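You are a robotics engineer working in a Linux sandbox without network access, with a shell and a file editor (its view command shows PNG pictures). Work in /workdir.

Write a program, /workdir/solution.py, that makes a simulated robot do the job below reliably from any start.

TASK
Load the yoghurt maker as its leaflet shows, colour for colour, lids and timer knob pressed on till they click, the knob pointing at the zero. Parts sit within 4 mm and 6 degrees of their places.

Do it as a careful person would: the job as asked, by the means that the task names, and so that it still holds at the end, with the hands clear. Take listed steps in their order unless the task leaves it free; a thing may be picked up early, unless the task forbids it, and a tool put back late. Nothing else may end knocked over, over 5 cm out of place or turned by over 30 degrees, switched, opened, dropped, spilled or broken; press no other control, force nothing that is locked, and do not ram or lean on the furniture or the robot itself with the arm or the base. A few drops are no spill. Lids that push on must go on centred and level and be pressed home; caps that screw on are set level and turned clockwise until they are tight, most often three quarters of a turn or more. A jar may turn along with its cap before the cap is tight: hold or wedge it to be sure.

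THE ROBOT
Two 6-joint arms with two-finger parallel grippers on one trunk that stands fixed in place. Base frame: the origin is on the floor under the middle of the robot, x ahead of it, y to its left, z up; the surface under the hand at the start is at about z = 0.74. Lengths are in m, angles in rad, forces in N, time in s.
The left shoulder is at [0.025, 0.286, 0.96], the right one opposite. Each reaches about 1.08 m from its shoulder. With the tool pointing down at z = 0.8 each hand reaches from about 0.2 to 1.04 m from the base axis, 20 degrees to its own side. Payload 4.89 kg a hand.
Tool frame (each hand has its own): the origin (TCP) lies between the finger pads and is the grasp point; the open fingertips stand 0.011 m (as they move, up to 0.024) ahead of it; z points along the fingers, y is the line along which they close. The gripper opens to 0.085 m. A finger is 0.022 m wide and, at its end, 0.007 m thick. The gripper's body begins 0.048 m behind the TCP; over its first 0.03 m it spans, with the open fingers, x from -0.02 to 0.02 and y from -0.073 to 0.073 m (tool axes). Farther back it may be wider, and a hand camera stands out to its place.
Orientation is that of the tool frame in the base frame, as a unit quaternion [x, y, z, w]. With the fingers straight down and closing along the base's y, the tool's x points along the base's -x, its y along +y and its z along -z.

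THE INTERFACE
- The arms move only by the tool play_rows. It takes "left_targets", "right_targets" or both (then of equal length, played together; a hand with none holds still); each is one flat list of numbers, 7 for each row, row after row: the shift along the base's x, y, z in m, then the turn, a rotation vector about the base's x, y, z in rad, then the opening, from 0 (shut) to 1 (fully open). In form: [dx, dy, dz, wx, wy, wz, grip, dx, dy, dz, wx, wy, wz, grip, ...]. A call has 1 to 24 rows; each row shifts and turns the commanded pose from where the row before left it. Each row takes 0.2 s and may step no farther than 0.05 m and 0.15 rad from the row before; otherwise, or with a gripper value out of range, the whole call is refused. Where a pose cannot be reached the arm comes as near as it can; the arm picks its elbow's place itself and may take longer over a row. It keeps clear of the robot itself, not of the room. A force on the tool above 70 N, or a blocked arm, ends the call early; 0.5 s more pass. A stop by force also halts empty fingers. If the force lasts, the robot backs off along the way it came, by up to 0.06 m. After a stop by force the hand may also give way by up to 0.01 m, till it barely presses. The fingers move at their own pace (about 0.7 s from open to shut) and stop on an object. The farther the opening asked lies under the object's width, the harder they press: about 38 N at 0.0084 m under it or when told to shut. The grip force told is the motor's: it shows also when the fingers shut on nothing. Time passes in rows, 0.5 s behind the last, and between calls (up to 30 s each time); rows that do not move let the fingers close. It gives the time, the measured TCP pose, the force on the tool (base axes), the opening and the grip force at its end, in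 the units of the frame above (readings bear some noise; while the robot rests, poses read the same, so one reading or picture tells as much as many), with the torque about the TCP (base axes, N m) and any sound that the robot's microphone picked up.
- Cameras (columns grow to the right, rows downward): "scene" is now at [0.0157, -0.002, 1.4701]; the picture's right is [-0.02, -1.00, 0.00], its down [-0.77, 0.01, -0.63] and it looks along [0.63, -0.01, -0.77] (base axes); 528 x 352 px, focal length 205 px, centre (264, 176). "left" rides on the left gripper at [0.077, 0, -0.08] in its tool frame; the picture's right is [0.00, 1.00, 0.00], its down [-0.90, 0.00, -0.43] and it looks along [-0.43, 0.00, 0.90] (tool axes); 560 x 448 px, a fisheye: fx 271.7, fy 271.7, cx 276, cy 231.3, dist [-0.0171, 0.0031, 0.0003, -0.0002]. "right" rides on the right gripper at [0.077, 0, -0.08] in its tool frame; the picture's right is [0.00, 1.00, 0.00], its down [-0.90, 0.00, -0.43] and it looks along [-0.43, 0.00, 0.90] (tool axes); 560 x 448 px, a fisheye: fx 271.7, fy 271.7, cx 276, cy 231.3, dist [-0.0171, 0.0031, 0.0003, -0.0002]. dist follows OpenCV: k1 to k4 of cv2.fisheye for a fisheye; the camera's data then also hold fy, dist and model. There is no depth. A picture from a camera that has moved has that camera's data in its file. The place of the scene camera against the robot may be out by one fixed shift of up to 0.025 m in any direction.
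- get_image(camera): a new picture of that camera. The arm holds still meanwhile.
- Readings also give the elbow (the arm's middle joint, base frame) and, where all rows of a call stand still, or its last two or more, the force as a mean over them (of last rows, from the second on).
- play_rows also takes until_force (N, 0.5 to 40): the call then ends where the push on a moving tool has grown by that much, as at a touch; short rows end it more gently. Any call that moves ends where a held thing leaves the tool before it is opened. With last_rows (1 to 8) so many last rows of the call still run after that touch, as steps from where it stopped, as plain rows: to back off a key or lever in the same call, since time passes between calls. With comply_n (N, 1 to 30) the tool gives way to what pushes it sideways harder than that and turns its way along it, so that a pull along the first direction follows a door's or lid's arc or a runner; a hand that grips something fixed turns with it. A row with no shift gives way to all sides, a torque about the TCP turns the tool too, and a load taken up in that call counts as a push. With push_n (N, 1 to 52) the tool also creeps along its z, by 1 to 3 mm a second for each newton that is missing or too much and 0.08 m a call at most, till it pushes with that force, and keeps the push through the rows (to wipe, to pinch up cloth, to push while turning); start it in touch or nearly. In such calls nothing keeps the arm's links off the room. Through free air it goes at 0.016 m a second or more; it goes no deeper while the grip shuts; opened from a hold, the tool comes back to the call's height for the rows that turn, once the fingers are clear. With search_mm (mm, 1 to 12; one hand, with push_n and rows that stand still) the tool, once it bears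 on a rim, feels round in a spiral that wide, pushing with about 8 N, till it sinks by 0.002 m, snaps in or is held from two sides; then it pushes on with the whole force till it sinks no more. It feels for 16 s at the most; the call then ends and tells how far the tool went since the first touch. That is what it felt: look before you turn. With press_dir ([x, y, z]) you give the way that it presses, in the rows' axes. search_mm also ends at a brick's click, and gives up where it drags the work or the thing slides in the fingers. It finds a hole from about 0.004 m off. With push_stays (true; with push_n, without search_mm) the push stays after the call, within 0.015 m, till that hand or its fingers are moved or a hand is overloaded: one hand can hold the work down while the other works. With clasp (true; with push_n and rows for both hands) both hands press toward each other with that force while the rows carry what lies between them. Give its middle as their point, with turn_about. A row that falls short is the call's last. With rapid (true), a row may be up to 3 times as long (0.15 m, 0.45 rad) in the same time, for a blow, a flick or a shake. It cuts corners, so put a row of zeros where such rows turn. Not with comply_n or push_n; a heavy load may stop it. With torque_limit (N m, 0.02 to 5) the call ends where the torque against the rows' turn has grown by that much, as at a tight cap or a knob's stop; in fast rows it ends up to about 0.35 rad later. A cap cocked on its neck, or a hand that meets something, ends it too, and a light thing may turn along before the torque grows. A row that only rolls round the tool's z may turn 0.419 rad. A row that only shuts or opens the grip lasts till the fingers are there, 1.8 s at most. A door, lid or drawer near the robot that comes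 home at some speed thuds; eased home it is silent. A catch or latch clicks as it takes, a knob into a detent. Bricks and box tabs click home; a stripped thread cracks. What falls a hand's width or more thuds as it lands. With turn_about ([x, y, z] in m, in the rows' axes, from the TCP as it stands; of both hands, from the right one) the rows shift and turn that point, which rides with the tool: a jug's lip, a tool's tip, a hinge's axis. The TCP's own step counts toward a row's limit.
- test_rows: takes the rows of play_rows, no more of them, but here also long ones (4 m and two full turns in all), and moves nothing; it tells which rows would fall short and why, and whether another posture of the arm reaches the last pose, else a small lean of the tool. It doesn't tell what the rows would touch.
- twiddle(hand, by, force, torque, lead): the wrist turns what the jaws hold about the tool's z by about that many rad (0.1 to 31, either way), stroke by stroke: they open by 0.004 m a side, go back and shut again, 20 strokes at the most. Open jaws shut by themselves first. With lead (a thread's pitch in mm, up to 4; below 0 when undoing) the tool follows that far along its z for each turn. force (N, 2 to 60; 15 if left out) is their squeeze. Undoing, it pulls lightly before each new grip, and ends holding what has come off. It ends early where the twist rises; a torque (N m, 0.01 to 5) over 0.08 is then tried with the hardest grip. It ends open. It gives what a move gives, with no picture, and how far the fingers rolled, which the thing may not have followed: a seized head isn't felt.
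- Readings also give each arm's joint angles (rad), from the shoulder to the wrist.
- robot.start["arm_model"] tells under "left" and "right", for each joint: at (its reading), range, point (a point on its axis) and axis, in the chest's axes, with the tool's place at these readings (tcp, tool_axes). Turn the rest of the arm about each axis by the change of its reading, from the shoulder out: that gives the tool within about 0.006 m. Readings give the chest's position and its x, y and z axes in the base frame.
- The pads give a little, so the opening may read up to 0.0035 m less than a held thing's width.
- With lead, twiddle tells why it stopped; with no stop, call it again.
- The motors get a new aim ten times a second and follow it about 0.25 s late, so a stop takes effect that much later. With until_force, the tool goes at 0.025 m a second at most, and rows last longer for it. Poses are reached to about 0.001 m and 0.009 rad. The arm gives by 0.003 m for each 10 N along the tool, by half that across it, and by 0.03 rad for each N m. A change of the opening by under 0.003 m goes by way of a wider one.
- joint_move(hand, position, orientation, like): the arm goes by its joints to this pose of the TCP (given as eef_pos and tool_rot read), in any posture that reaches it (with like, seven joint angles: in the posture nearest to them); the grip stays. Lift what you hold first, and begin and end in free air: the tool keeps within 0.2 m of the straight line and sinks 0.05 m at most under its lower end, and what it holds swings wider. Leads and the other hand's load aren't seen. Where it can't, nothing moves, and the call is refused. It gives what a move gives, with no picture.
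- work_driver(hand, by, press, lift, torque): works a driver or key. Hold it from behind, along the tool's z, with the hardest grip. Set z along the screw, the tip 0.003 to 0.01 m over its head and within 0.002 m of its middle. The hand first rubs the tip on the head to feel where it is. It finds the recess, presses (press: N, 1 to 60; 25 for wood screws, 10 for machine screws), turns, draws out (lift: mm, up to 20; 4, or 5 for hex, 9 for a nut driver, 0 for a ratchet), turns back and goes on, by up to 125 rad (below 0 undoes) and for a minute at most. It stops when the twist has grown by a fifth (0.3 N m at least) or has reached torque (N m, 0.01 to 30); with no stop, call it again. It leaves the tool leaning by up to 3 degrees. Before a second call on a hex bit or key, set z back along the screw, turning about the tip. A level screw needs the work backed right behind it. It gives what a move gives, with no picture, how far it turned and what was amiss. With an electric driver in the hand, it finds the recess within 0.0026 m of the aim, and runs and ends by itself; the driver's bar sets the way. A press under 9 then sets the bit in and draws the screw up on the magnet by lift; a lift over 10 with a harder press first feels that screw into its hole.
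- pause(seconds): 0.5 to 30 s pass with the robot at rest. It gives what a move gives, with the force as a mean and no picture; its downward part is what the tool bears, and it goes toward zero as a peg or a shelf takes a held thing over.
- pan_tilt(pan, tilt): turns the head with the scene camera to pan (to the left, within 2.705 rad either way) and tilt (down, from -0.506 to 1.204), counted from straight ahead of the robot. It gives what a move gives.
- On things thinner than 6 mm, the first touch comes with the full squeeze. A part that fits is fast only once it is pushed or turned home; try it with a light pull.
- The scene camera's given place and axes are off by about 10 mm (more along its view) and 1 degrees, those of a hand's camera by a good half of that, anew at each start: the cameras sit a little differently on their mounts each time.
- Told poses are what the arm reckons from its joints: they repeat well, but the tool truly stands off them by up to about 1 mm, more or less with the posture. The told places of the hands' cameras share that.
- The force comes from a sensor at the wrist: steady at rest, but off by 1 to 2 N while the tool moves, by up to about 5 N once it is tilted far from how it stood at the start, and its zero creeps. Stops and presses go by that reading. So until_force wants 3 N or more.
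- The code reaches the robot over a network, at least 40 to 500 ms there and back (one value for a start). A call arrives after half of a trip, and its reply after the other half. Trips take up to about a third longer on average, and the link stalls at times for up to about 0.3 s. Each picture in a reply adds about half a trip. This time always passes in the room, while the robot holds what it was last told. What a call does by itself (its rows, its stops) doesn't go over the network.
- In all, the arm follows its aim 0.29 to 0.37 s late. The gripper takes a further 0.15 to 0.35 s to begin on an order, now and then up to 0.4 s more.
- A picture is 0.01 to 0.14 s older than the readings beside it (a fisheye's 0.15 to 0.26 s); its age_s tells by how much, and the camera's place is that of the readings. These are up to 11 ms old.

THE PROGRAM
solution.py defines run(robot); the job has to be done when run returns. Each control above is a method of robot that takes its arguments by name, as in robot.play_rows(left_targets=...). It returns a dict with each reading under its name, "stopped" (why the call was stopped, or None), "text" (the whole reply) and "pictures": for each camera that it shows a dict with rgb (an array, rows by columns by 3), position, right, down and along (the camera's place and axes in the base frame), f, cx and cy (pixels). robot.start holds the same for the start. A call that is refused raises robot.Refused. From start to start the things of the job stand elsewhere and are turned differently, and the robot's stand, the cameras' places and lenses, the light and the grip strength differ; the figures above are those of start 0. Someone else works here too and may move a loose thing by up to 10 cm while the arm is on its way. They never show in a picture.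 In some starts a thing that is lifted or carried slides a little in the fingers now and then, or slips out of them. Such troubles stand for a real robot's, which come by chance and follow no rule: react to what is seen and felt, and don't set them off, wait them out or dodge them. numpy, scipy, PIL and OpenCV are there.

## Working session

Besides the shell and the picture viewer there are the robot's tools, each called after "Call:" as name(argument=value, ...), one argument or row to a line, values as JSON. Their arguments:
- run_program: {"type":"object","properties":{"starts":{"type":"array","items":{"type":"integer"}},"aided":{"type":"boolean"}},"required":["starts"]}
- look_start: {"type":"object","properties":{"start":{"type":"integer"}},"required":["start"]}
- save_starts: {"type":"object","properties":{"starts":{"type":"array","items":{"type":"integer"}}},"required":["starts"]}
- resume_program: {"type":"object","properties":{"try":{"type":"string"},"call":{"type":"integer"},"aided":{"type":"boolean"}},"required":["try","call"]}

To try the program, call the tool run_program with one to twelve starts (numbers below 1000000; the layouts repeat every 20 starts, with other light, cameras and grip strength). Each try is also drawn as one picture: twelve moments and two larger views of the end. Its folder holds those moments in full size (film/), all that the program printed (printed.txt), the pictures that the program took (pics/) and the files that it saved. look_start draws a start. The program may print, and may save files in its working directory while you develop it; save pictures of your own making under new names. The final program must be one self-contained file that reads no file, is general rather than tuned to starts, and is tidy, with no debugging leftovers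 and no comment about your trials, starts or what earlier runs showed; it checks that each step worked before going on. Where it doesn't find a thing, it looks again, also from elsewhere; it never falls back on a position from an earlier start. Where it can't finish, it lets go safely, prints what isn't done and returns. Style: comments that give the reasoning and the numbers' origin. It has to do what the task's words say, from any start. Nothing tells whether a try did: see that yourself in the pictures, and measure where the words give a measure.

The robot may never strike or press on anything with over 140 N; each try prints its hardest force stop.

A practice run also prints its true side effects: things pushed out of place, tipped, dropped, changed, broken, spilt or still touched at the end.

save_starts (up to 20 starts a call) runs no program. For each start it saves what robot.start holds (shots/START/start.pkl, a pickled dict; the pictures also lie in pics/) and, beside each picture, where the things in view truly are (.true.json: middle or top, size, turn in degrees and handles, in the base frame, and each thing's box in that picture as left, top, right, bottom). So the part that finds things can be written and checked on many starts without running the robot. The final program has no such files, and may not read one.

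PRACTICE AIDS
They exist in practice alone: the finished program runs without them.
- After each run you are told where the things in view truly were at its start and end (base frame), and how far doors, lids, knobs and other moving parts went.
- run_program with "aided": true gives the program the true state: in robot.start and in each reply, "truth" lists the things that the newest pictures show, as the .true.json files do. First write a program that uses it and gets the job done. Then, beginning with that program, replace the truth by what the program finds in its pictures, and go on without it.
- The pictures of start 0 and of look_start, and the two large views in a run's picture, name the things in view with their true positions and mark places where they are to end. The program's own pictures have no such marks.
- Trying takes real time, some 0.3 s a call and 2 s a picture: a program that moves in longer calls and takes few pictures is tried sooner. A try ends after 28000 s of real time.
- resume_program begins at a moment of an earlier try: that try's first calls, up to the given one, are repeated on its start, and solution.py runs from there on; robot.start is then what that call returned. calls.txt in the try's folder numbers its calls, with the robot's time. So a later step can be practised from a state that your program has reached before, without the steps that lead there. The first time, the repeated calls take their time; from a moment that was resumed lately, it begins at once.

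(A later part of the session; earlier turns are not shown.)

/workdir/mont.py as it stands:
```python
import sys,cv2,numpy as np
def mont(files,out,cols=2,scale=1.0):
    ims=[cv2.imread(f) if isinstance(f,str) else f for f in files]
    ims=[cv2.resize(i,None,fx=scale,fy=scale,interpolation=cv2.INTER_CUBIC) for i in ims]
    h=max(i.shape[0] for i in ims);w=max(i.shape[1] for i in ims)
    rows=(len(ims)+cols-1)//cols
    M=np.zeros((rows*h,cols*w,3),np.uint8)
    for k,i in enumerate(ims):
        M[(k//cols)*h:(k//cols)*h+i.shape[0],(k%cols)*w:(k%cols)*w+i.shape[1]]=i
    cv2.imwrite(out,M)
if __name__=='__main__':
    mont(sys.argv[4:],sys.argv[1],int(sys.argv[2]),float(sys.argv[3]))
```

View /workdir/v/a.png

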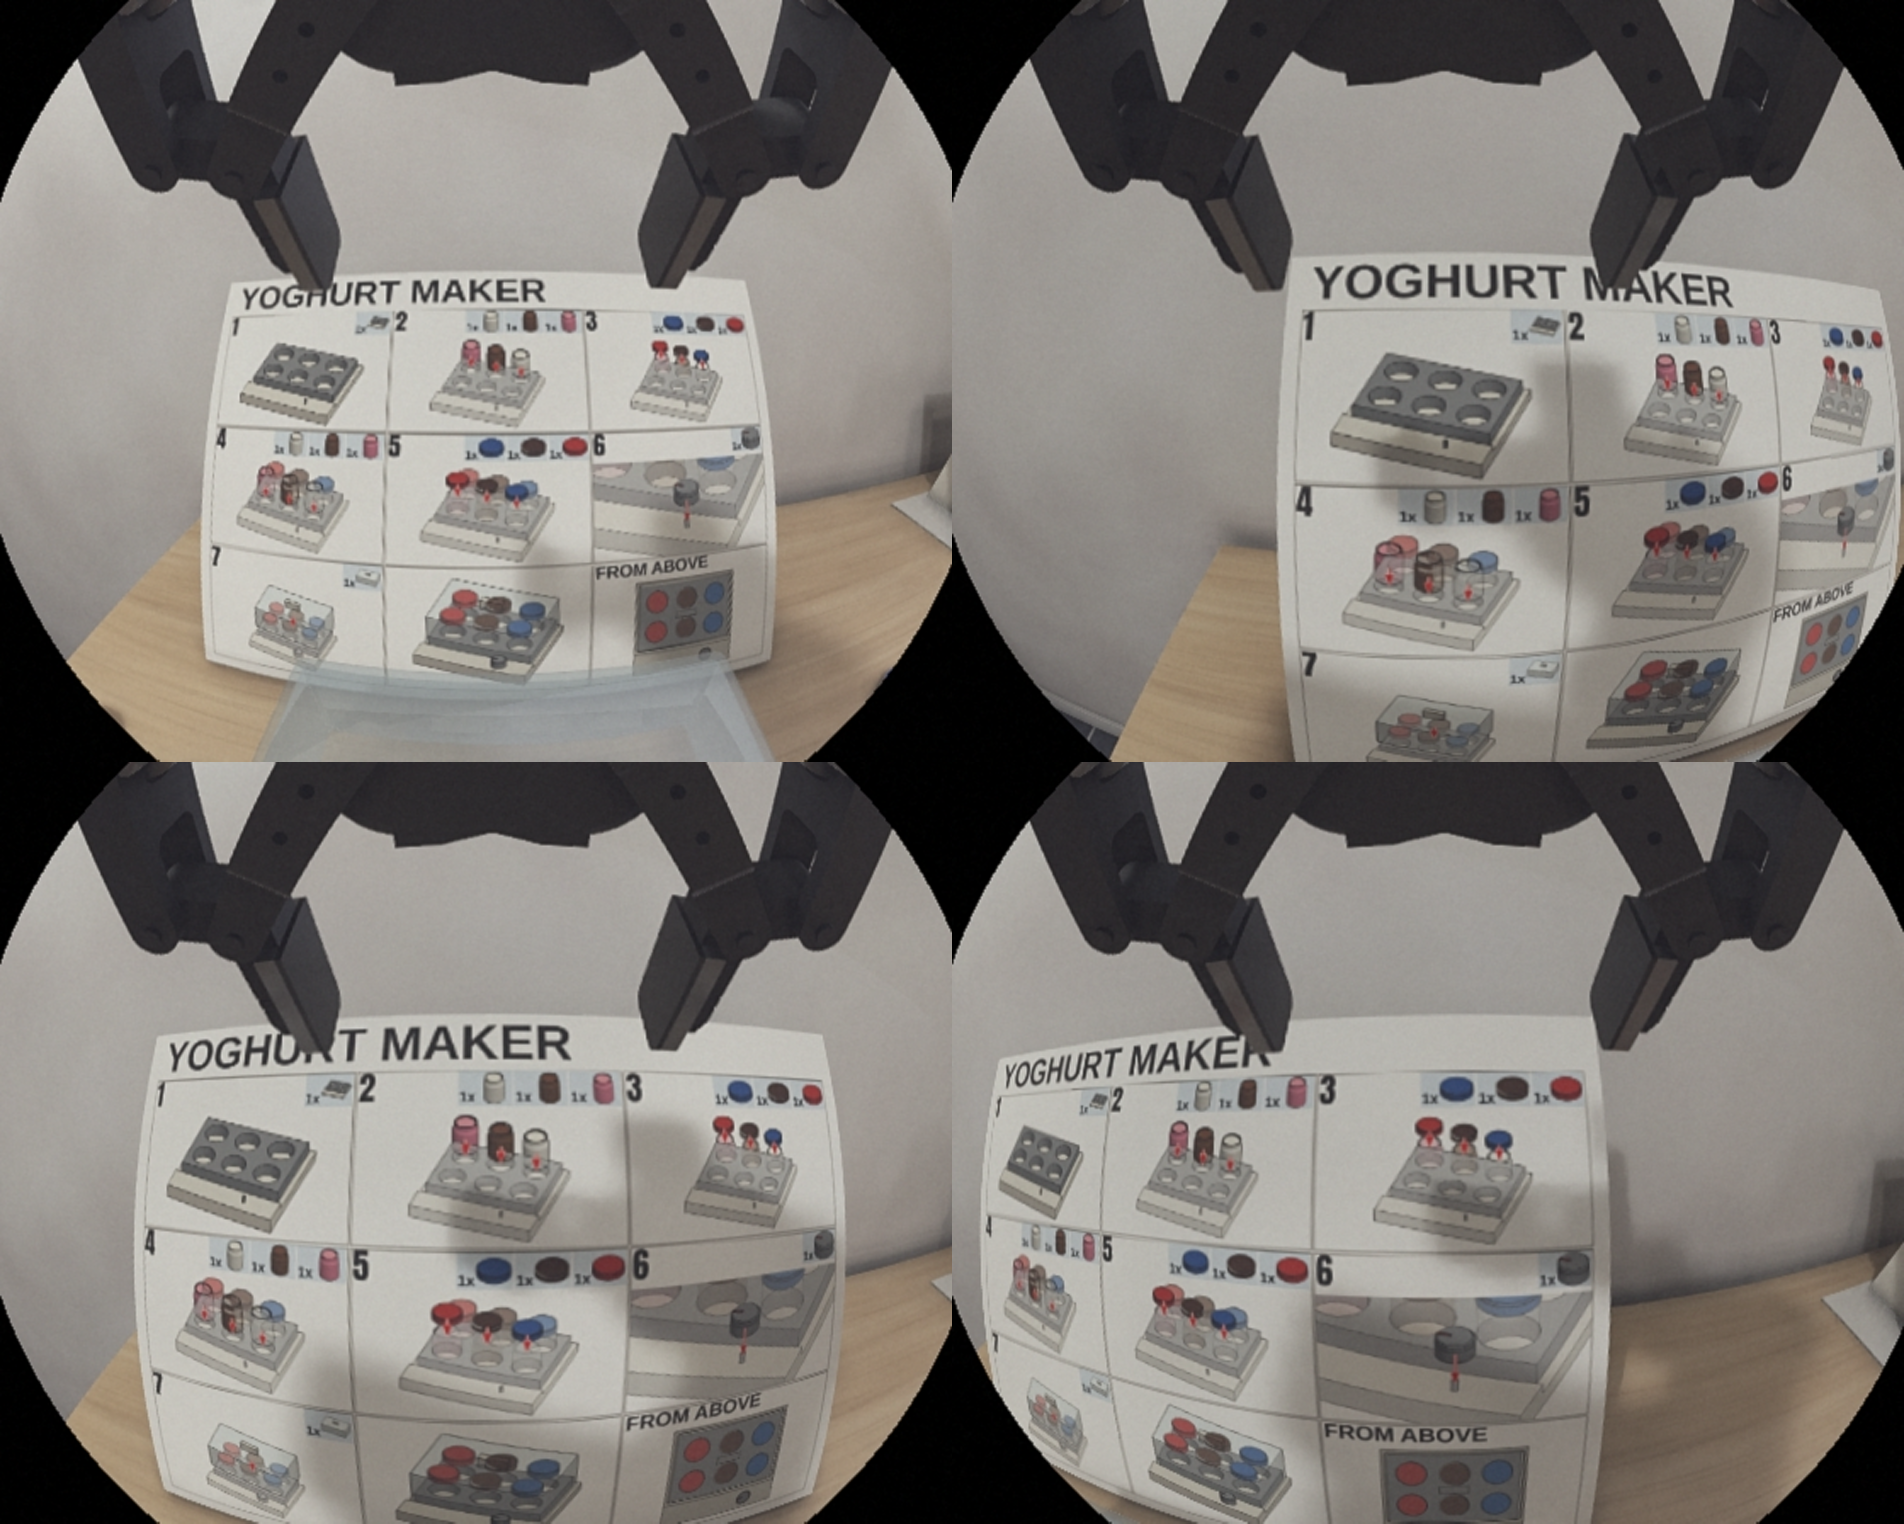

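View /workdir/v/b.png

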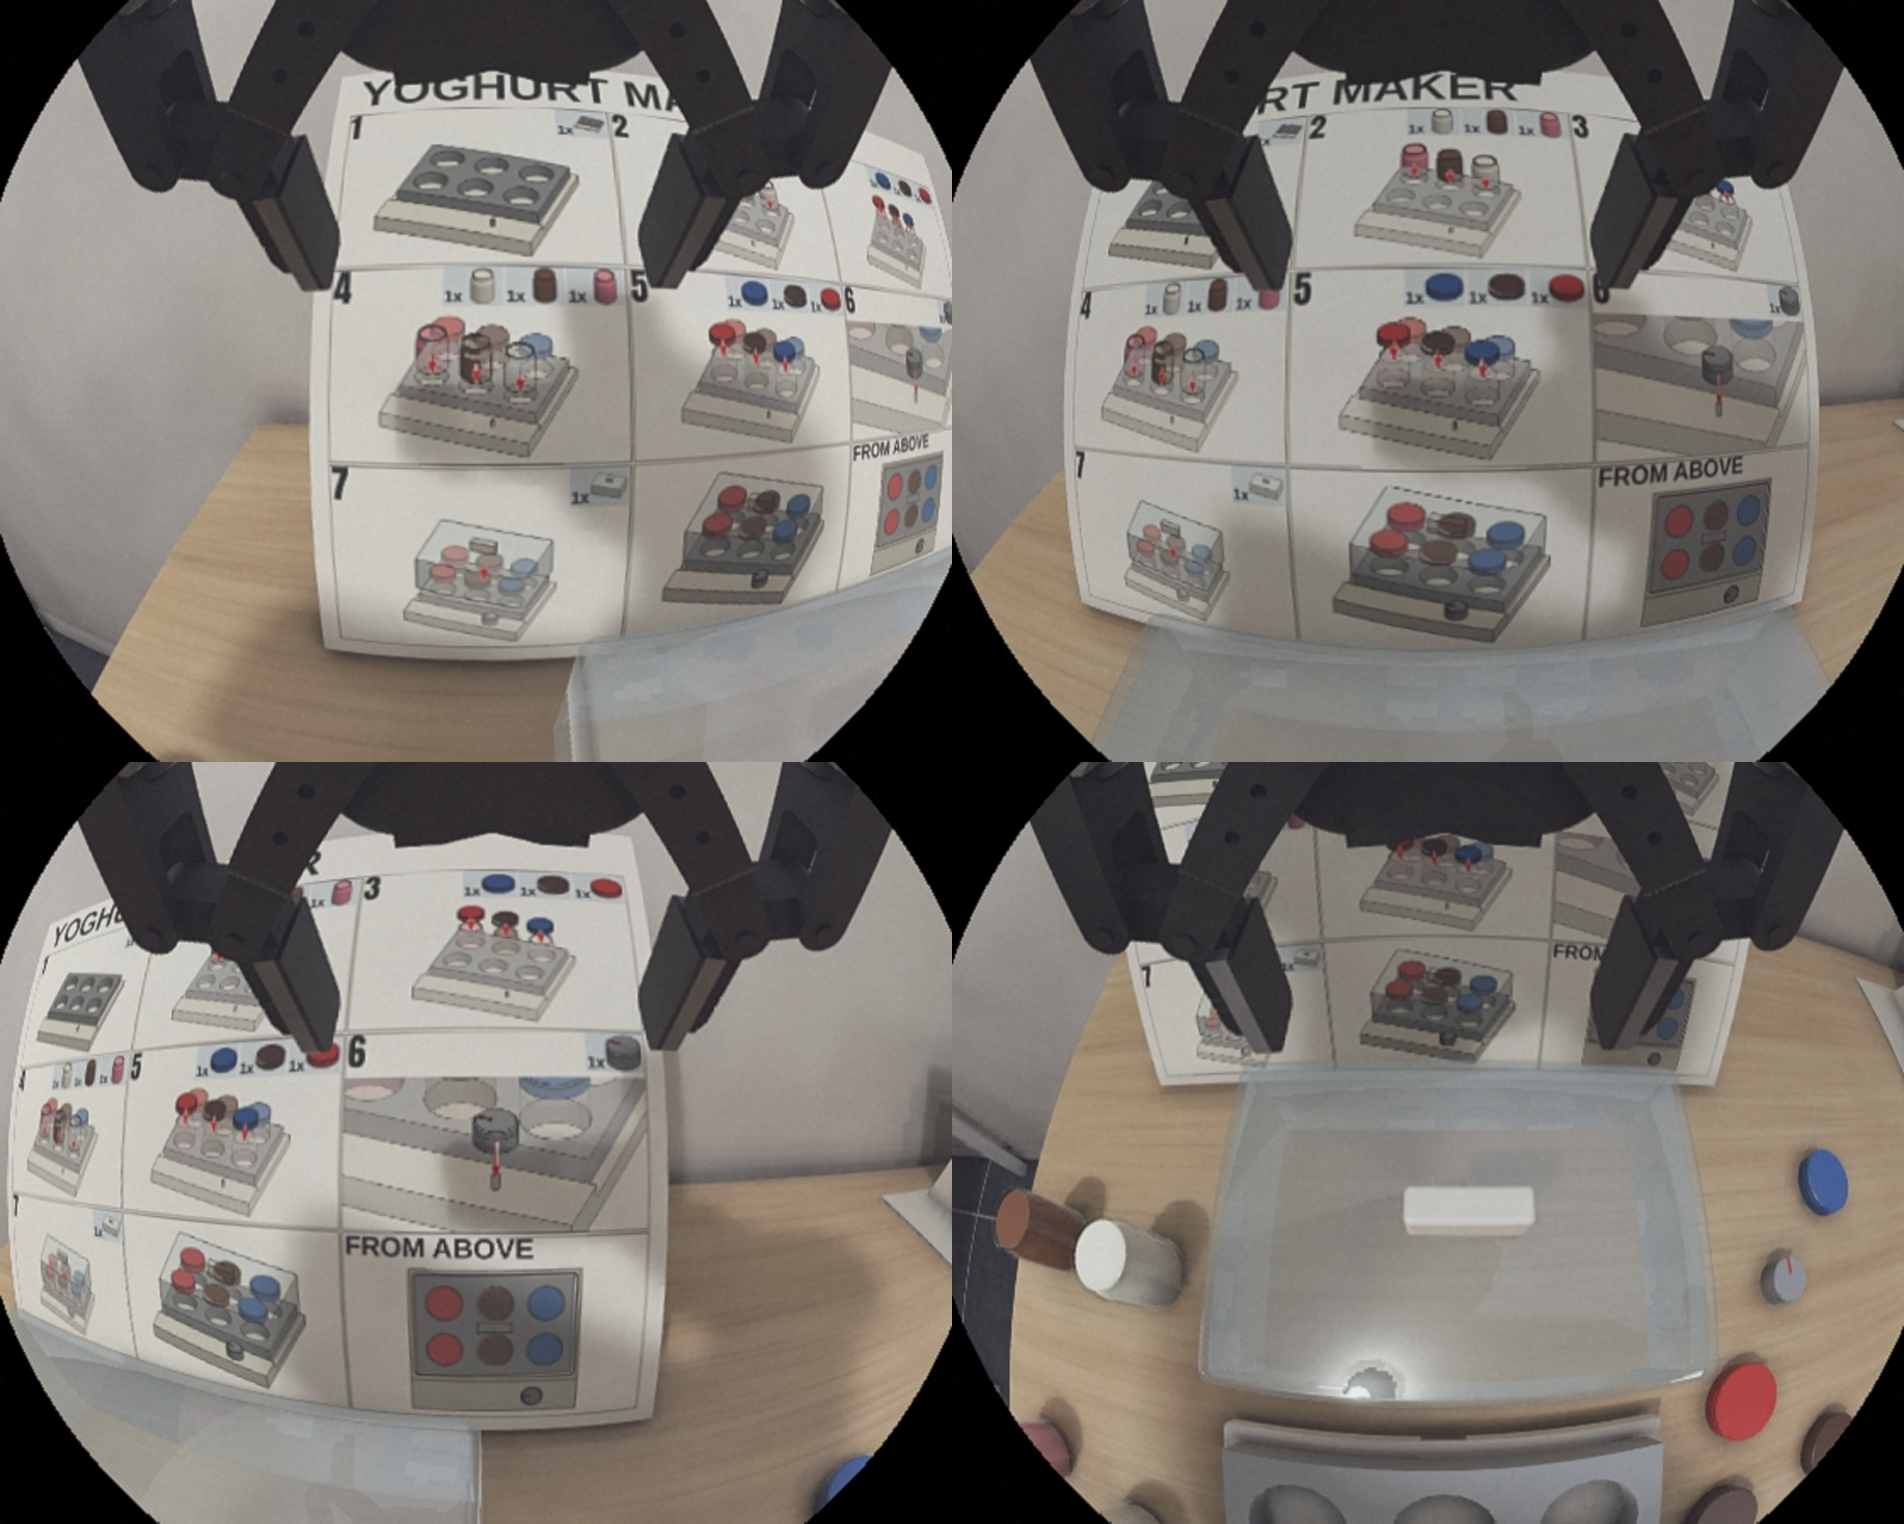

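View /workdir/v/c.png

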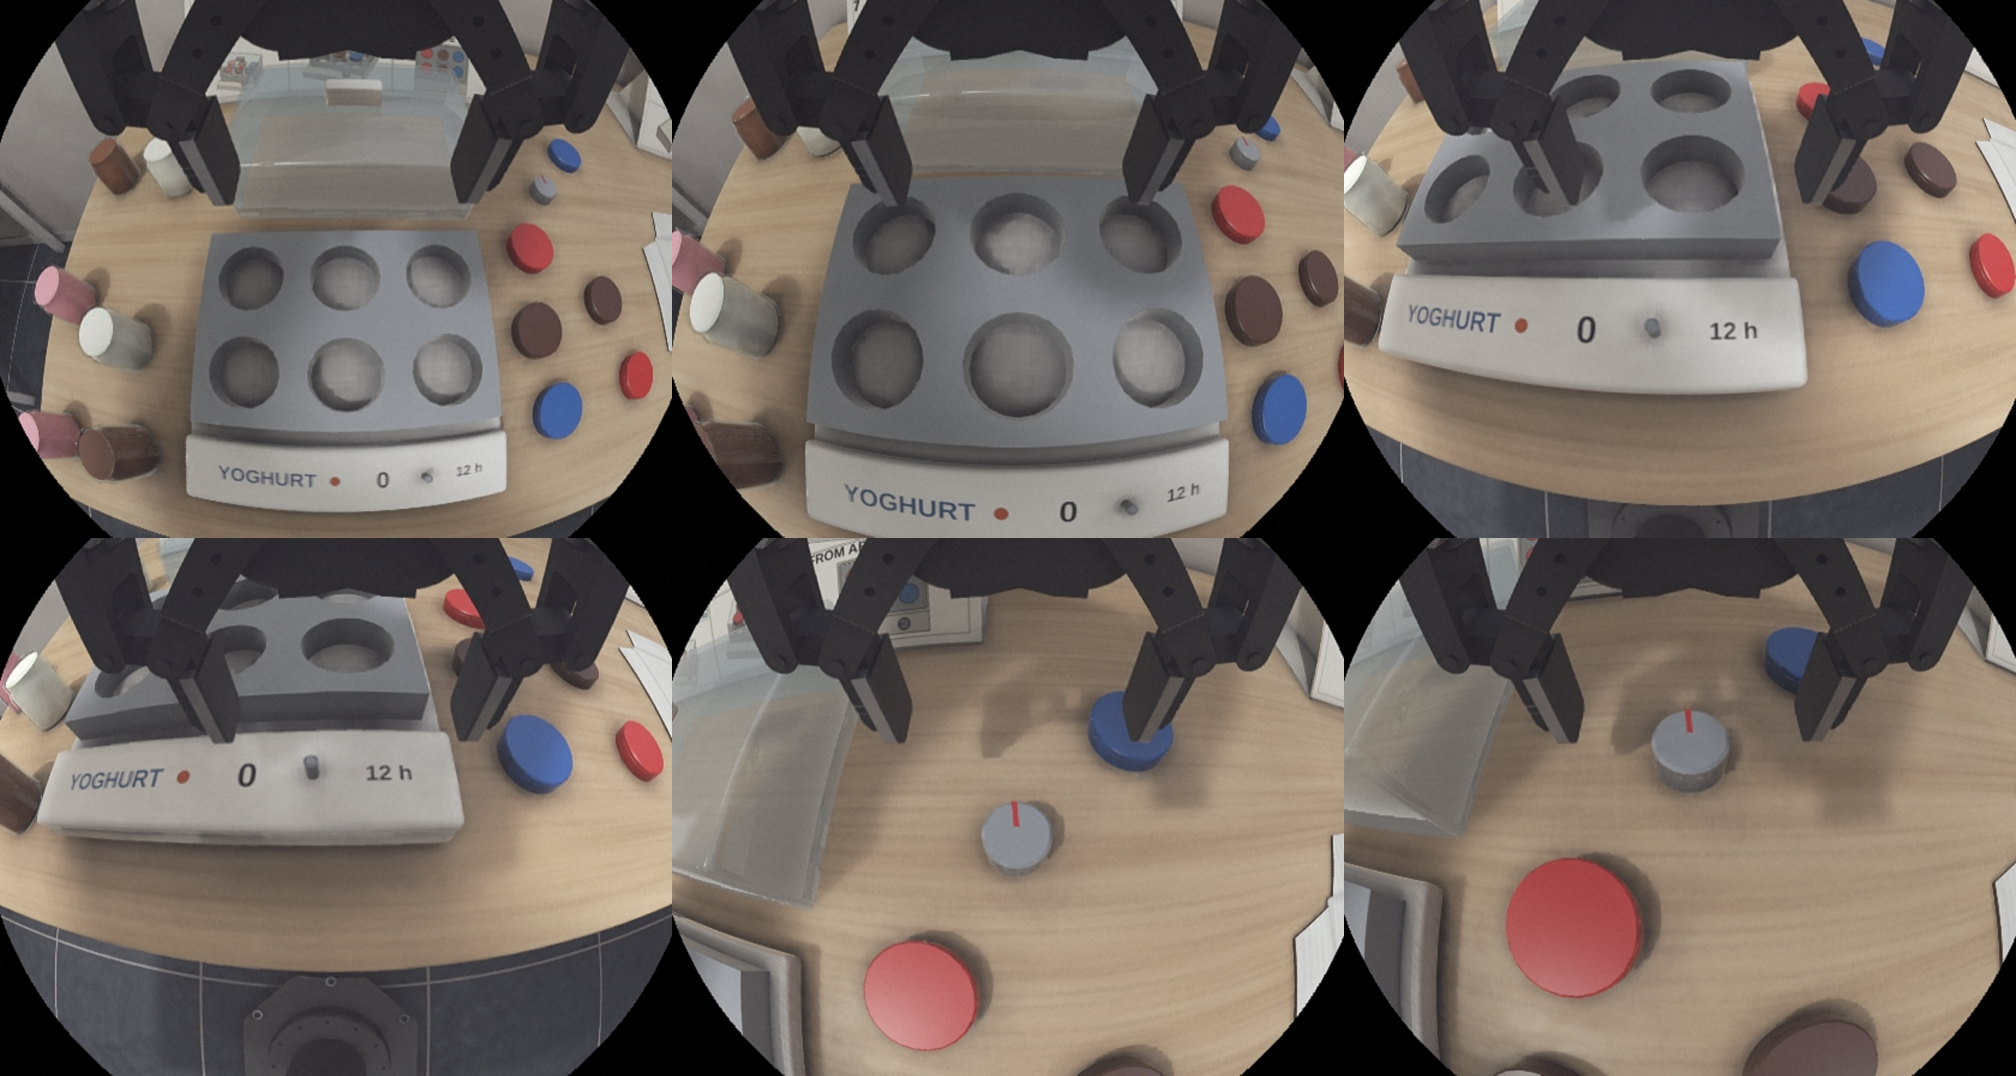

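```bash
cd /workdir; cat > truthlib.py <<'E'
import json,pickle,numpy as np
def things(s):
    D={}
    for c in('scene','left','right'):
        for t in json.load(open(f'/workdir/shots/{s}/pics/000_{c}.true.json'))['things']:
            D.setdefault((t['name'],tuple(t['centre'])),t)
    return list(D.values())
E
python3 - <<'E'
from truthlib import *
B={'L':np.array([.06,.42]),'R':np.array([.06,-.42])}
for s in range(20):
    T=things(s); out=[]
    for t in T:
        n=t['name']
        if 'pizza' in n or 'leaflet' in n: continue
        c=np.array(t['centre'][:2]); dl,dr=[np.linalg.norm(c-B[k]) for k in 'LR']
        if 'yoghurt pot' in n:
            if dl>0.8 or dl<0.3: out.append(f"pot L{dl:.2f}")
        elif 'lid' in n:
            if dr>0.88: out.append(f"lid L{dl:.2f} R{dr:.3f}")
        else: out.append(f"{n.split()[1]} L{dl:.2f} R{dr:.3f}")
    print(s,' | '.join(out))
E
python3 - <<'E'
import sys; sys.path.insert(0,'/workdir')
from truthlib import *
import matplotlib
matplotlib.use('Agg')
import matplotlib.pyplot as plt
from matplotlib.patches import Rectangle,Circle
fig,ax=plt.subplots(4,5,figsize=(20,15))
for s,a in enumerate(ax.flat):
    for t in things(s):
        n=t['name'];c=t['centre']
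        if 'size' not in t: continue
        col={'pink':'pink','brow':'brown','whit':'lightgrey','red ':'red','blue':'blue','time':'k'}.get(n[:4])
        if col: a.add_patch(Circle((-c[1],c[0]),t['size'][0]/2,color=col))
        else:
            w,h=t['size'][:2]; a.add_patch(Rectangle((-c[1]-w/2,c[0]-h/2),w,h,angle=t['yaw']+90,rotation_point='center',fill=False))
    for y,cc in((.42,'g'),(-.42,'m')): a.add_patch(Circle((-y,.06),0.92,fill=False,color=cc)); a.plot(-y,.06,'o',color=cc)
    a.set_xlim(-.6,.6);a.set_ylim(0,1.2);a.set_aspect('equal');a.set_title(s)
plt.tight_layout();plt.savefig('/workdir/v/a.png',dpi=85)
E
```

```text
0 hood L0.82 R0.869 | lid L1.06 R0.894 | knob L1.08 R1.030 | maker L0.78 R0.659
1 hood L0.77 R0.962 | lid L0.90 R0.884 | lid L0.99 R0.909 | lid L1.10 R1.043 | knob L0.91 R0.978 | maker L0.69 R0.738
2 hood L0.78 R0.870 | lid L1.03 R0.917 | lid L1.13 R0.934 | knob L0.94 R0.875 | maker L0.78 R0.659
3 hood L0.76 R0.913 | lid L0.90 R0.887 | knob L0.94 R0.966 | maker L0.68 R0.688
4 hood L0.80 R0.920 | lid L1.00 R0.977 | knob L1.07 R1.003 | maker L0.73 R0.696
5 hood L0.77 R0.859 | knob L0.98 R0.849
6 hood L0.69 R0.909 | lid L1.00 R0.951 | knob L0.94 R0.970 | maker L0.63 R0.684
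7 hood L0.84 R0.975 | lid L1.01 R0.963 | lid L0.99 R0.887 | lid L1.08 R1.000 | knob L1.06 R1.085 | maker L0.79 R0.755
8 hood L0.77 R0.875 | lid L1.04 R0.943 | knob L0.93 R0.946 | maker L0.73 R0.647
9 hood L0.84 R0.933 | lid L1.01 R0.889 | lid L1.11 R0.893 | lid L1.06 R0.997 | knob L0.97 R0.961 | maker L0.78 R0.707
10 hood L0.72 R0.959 | lid L0.95 R1.033 | knob L0.88 R0.954 | maker L0.64 R0.734
11 hood L0.78 R0.972 | lid L0.92 R0.961 | lid L1.04 R0.906 | lid L0.95 R0.888 | lid L1.12 R1.039 | knob L1.02 R1.026 | maker L0.74 R0.745
12 hood L0.74 R0.859 | knob L0.97 R0.987 | maker L0.73 R0.647
13 hood L0.77 R0.875 | lid L1.03 R0.927 | knob L0.94 R0.875 | maker L0.73 R0.647
14 hood L0.76 R0.914 | lid L0.93 R0.984 | knob L0.92 R0.912 | maker L0.68 R0.688
15 hood L0.70 R0.900 | knob L0.92 R0.933 | maker L0.63 R0.684
16 hood L0.88 R0.933 | lid L1.11 R0.959 | lid L1.20 R1.055 | maker L0.83 R0.721
17 hood L0.78 R0.880 | lid L0.96 R0.888 | knob L0.98 R0.981 | maker L0.73 R0.647
18 hood L0.75 R0.777 | knob L0.86 R0.636 | maker L0.57 R0.615
19 hood L0.81 R0.912 | lid L1.12 R0.898 | lid L1.08 R1.007 | knob L1.01 R0.979 | maker L0.78 R0.707Traceback (most recent call last):
  File "<stdin>", line 3, in <module>
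ModuleNotFoundError: No module named 'matplotlib'
```

View /workdir/v/a.png

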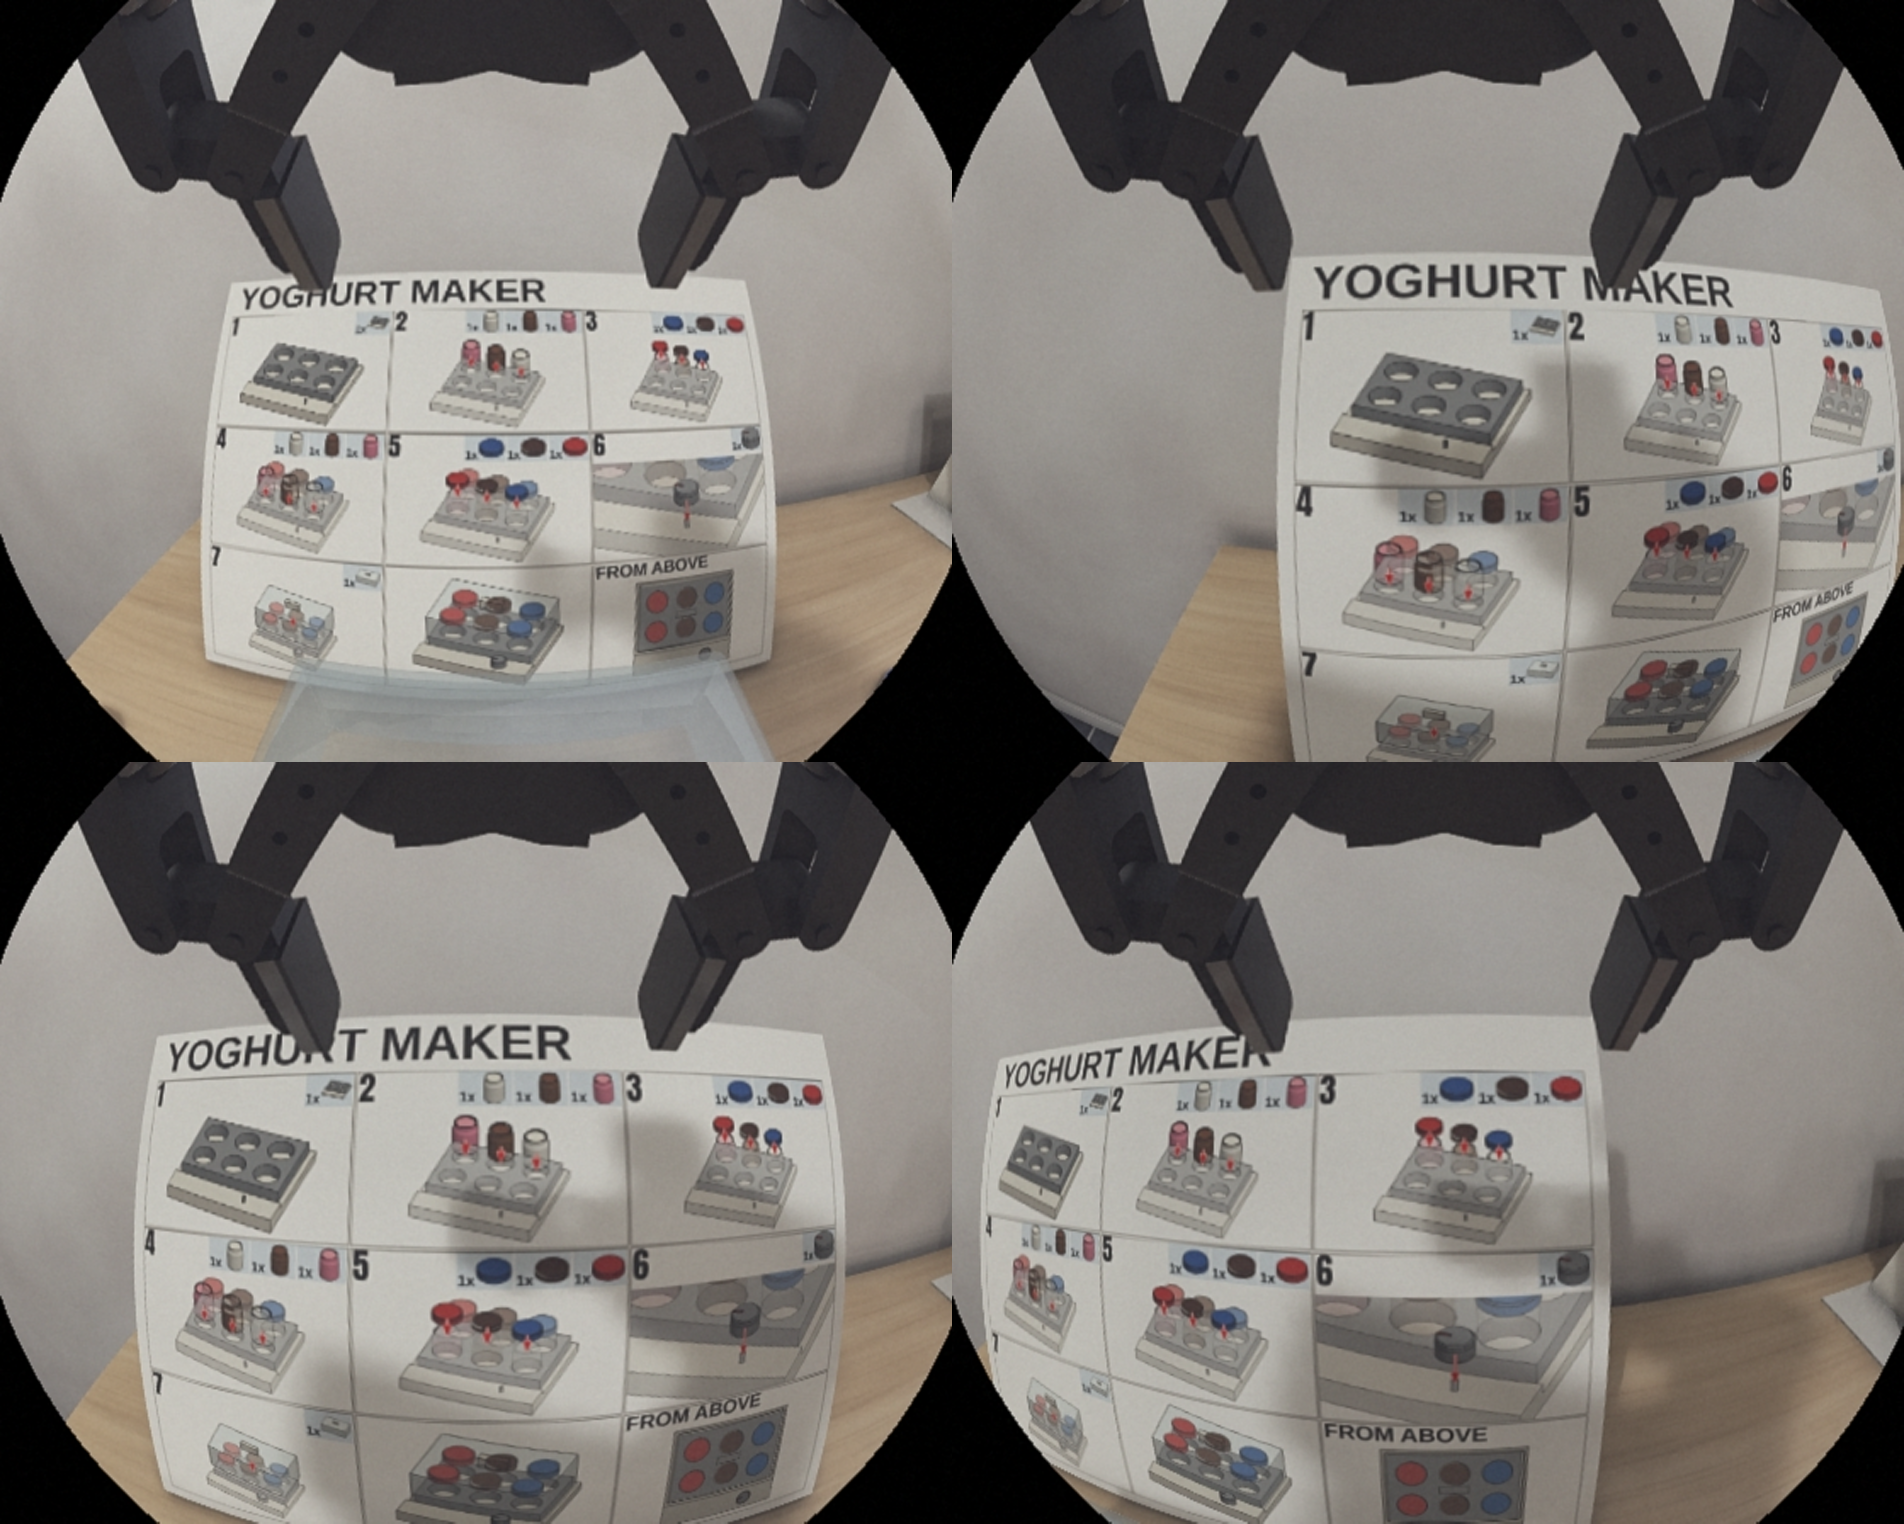

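```bash
cd /workdir; python3 - <<'E'
from truthlib import *
import cv2
from mont import mont
ims=[]
K=330
def px(p): return (int((0.55-p[1])*K),int((1.2-p[0])*K))
for s in range(20):
    im=np.full((int(1.0*K),int(1.1*K),3),255,np.uint8)
    for t in things(s):
        n=t['name'];c=np.array(t['centre'][:2])
        if 'size' not in t: continue
        col={'pink':(200,150,255),'brow':(30,60,110),'whit':(200,200,200),'red ':(0,0,255),'blue':(255,0,0),'time':(0,0,0)}.get(n[:4])
        if col: cv2.circle(im,px(c),int(t['size'][0]/2*K),col,-1)
        else:
            w,h=t['size'][:2];a=np.radians(t['yaw']);R=np.array([[np.cos(a),-np.sin(a)],[np.sin(a),np.cos(a)]])
            cv2.polylines(im,[np.array([px(c+R@[i*w/2,j*h/2]) for i,j in((1,1),(1,-1),(-1,-1),(-1,1))])],True,(0,0,0))
    for y,cc in((.42,(0,180,0)),(-.42,(200,0,200))): cv2.circle(im,px((.06,y)),int(.92*K),cc)
    cv2.putText(im,str(s),(5,20),0,0.7,(0,0,0),2); cv2.rectangle(im,(0,0),im.shape[1::-1],(0,0,0))
    ims.append(im)
mont(ims,'v/a.png',5,1)
E
```

```text
(no output)
```

View /workdir/v/a.png

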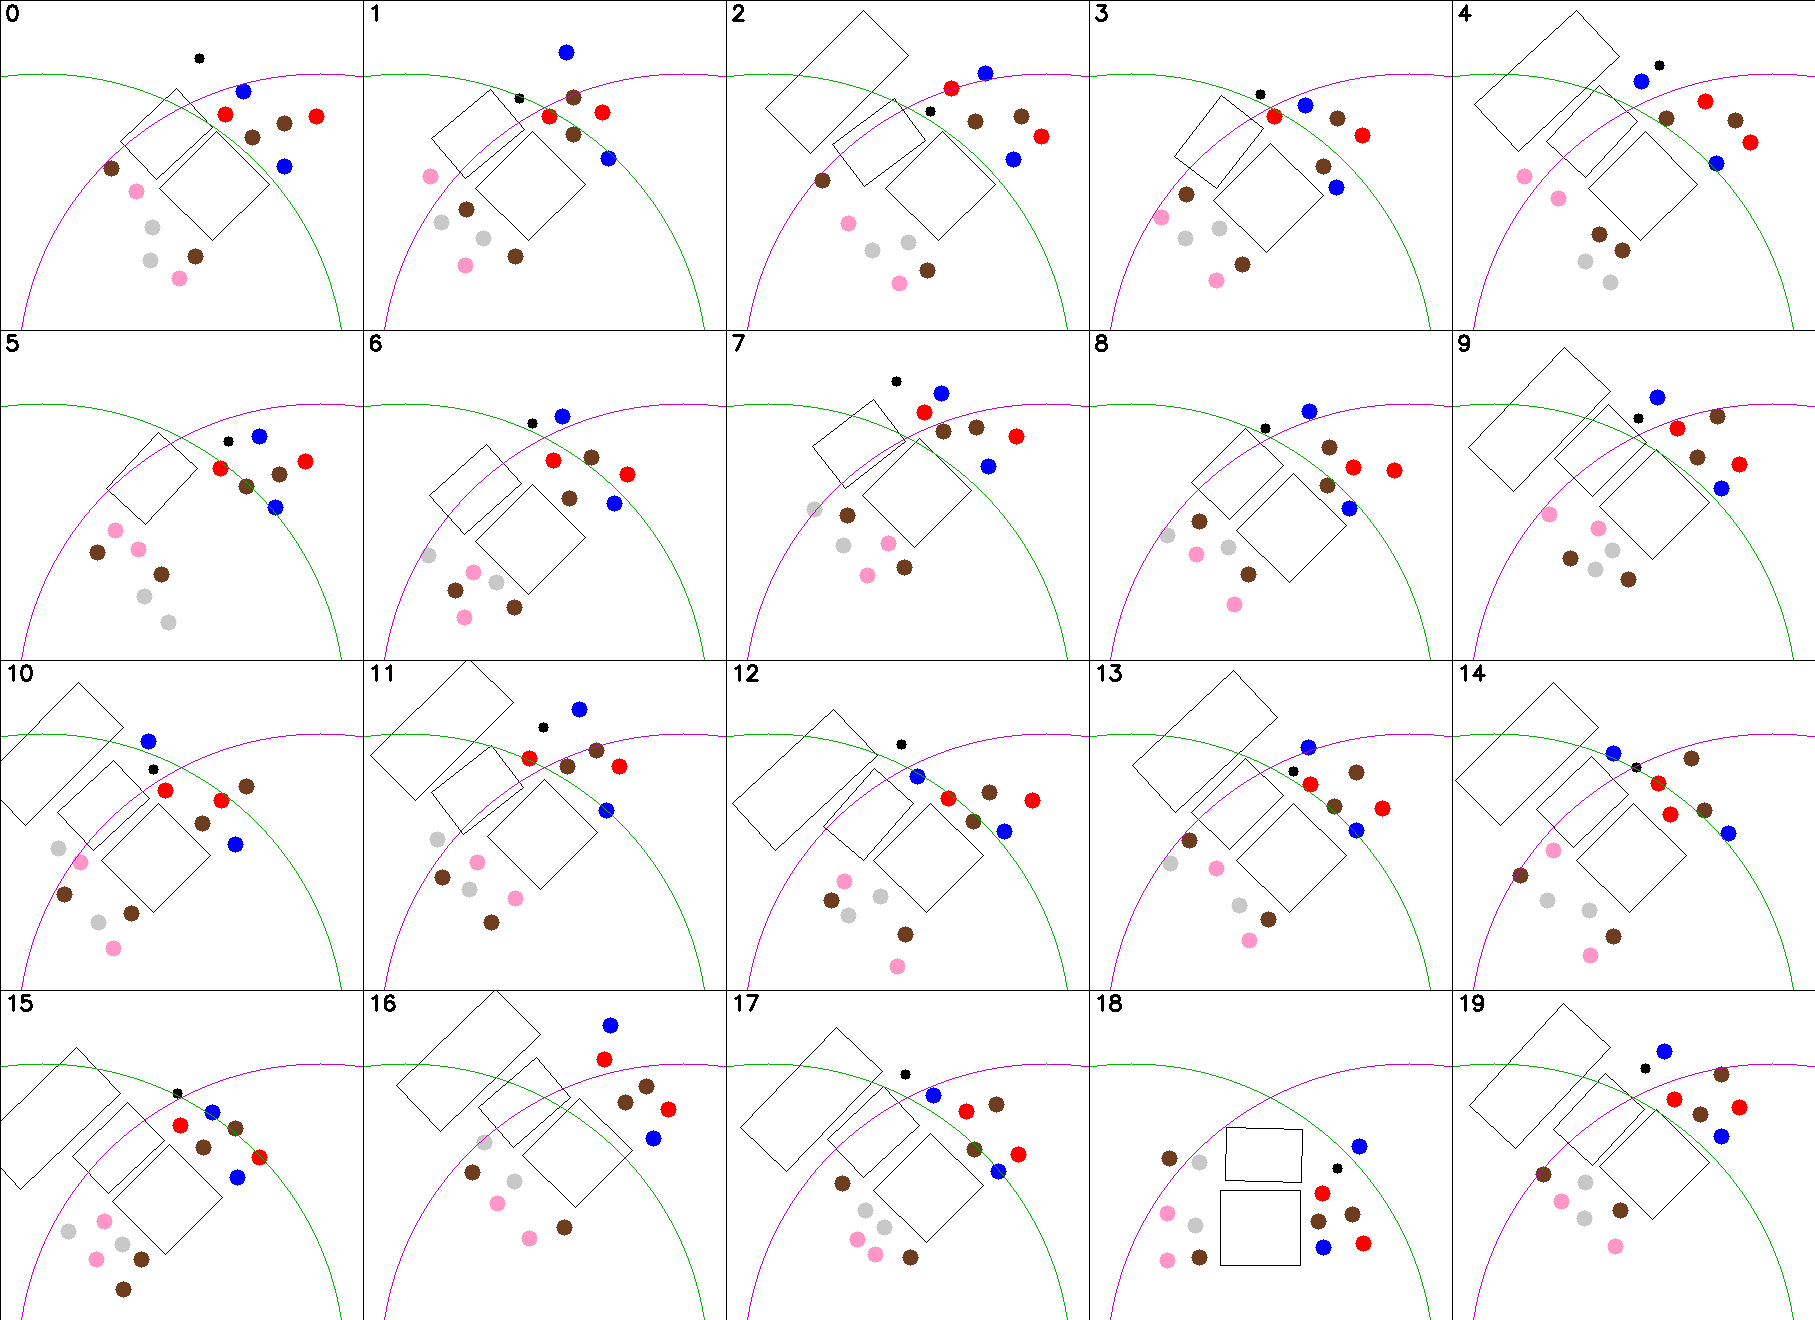

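```bash
cd /workdir; cat > lib0.py <<'E'
import numpy as np, pickle, json
from scipy.spatial.transform import Rotation as Rot
def down(yaw, tilt=0.0):
    R0=np.diag([-1.,1.,-1.])
    return Rot.from_euler('z',yaw).as_matrix()@Rot.from_euler('y',-tilt).as_matrix()@R0
CAM=np.array([0.077,0,-0.08])
class Arms:
    def __init__(s,robot):
        s.r=robot; s.last=robot.start; s.grip={'left':1.0,'right':1.0}; s.yt={}
        for h in s.grip:
            R=s.pose(h)[1]; y=R[:,1]; yaw=np.arctan2(-y[0],y[1]); z=R[:,2]
            s.yt[h]=np.array([yaw,np.arctan2(z[0]*np.cos(yaw)+z[1]*np.sin(yaw),-z[2])])
    def pose(s,h):
        return np.array(s.last[h+'_eef_pos']),Rot.from_quat(s.last[h+'_tool_rot']).as_matrix()
    def play(s,h,rows,**kw):
        s.last=s.r.play_rows(**{h+'_targets':[float(x) for r in rows for x in r]},**kw)
        return s.last
    def move(s,h,p,yaw=None,tilt=None,grip=None,step=0.04,turn=0.13,quiet=False,**kw):
        p0,R0=s.pose(h)
        if grip is not None: s.grip[h]=grip
        a0=s.yt[h]; a1=np.array([a0[0] if yaw is None else yaw,a0[1] if tilt is None else tilt])
        d=np.array(p)-p0
        n=max(1,int(np.ceil(max(np.linalg.norm(d)/step,np.linalg.norm(a1-a0)/turn))))
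        rows=[];Rp=R0
        for i in range(n):
            R=down(*(a0+(a1-a0)*(i+1)/n)); rows.append(list(d/n)+list(Rot.from_matrix(R@Rp.T).as_rotvec())+[s.grip[h]]); Rp=R
        s.yt[h]=a1
        for i in range(0,n,24):
            r=s.play(h,rows[i:i+24],**kw)
            if r['stopped']: print('stopped',r['stopped']); break
        p1,R1=s.pose(h)
        if not quiet: print('move',h,np.round(p,4),'err',np.round((p1-p)*1000,1),'rot',np.round(Rot.from_matrix(R@R1.T).as_rotvec(),4),'F',r[h+'_wrist_force'],'q',r[h+'_joint angles'])
        return r
    def pic(s,c):
        return s.r.get_image(camera=c)
E
cat lib0.py > solution.py; cat >> solution.py <<'E'
def run(robot):
    A=Arms(robot)
    T={t['name']:t for t in robot.start['truth']}
    m=T['yoghurt maker']; a=np.radians(m['yaw']); c=np.array(m['centre']); c[2]=0
    ex=np.array([np.cos(a),np.sin(a),0]); ey=np.array([-np.sin(a),np.cos(a),0]); ez=np.array([0,0,1.])
    P=lambda x,y,z:c+x*ex+y*ey+z*ez
    park={'left':[0.4,0.5,1.1],'right':[0.4,-0.5,1.1]}
    A.move('left',park['left'])
    for h in ('right','left'):
        b=np.array([0.06,0.42 if h=='left' else -0.42]); psi=np.arctan2(c[1]-b[1],c[0]-b[0])
        for dy,tilt,H in((0,0,.3),(0,0,.18),(0,.4,.2),(0,-.4,.2),(-1.4,0,.22),(-2.7,0,.2),(-2.7,-.4,.2),(0,0,.22),(1.4,0,.22),(2.7,0,.2),(2.7,0,.28)):
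            R=down(psi+dy,tilt); view=down(psi+dy,tilt+0.12)[:,2]
            cam=P(0,0.02,0.782)-view*H
            A.move(h,cam-R@CAM,psi+dy,tilt); A.pic(h)
        A.pic(h); robot.pause(seconds=1); A.pic(h)
        if h=='right':
            A.move(h,[0.85,-0.2,1.0],0.3,0.3); r=A.pic(h); print([t for t in r['truth'] if 'knob' in t['name']])
        A.move(h,P(0,-0.05,0.95),psi,0)
        if h=='right':
            for i in range(4):
                r=A.play(h,[[0,0,0,0,0,0,1]]); print('zero',r[h+'_eef_pos'],r[h+'_tool_rot'])
            for i in range(6):
                r=A.play(h,[[0.0005,0,0,0,0,0,1]]); print('x+.5',r[h+'_eef_pos'],r[h+'_tool_rot'])
            for i in range(6):
                r=A.play(h,[[0,0,-0.01*(-1)**i,0,0,0,1]]); print('z10',r[h+'_eef_pos'],r[h+'_tool_rot'])
            for i in range(6):
                A.move(h,P(0,-0.05,0.95),psi,0)
        A.move(h,park[h],0,0)
    A.pic('scene')
E
```

```text
(no output)
```

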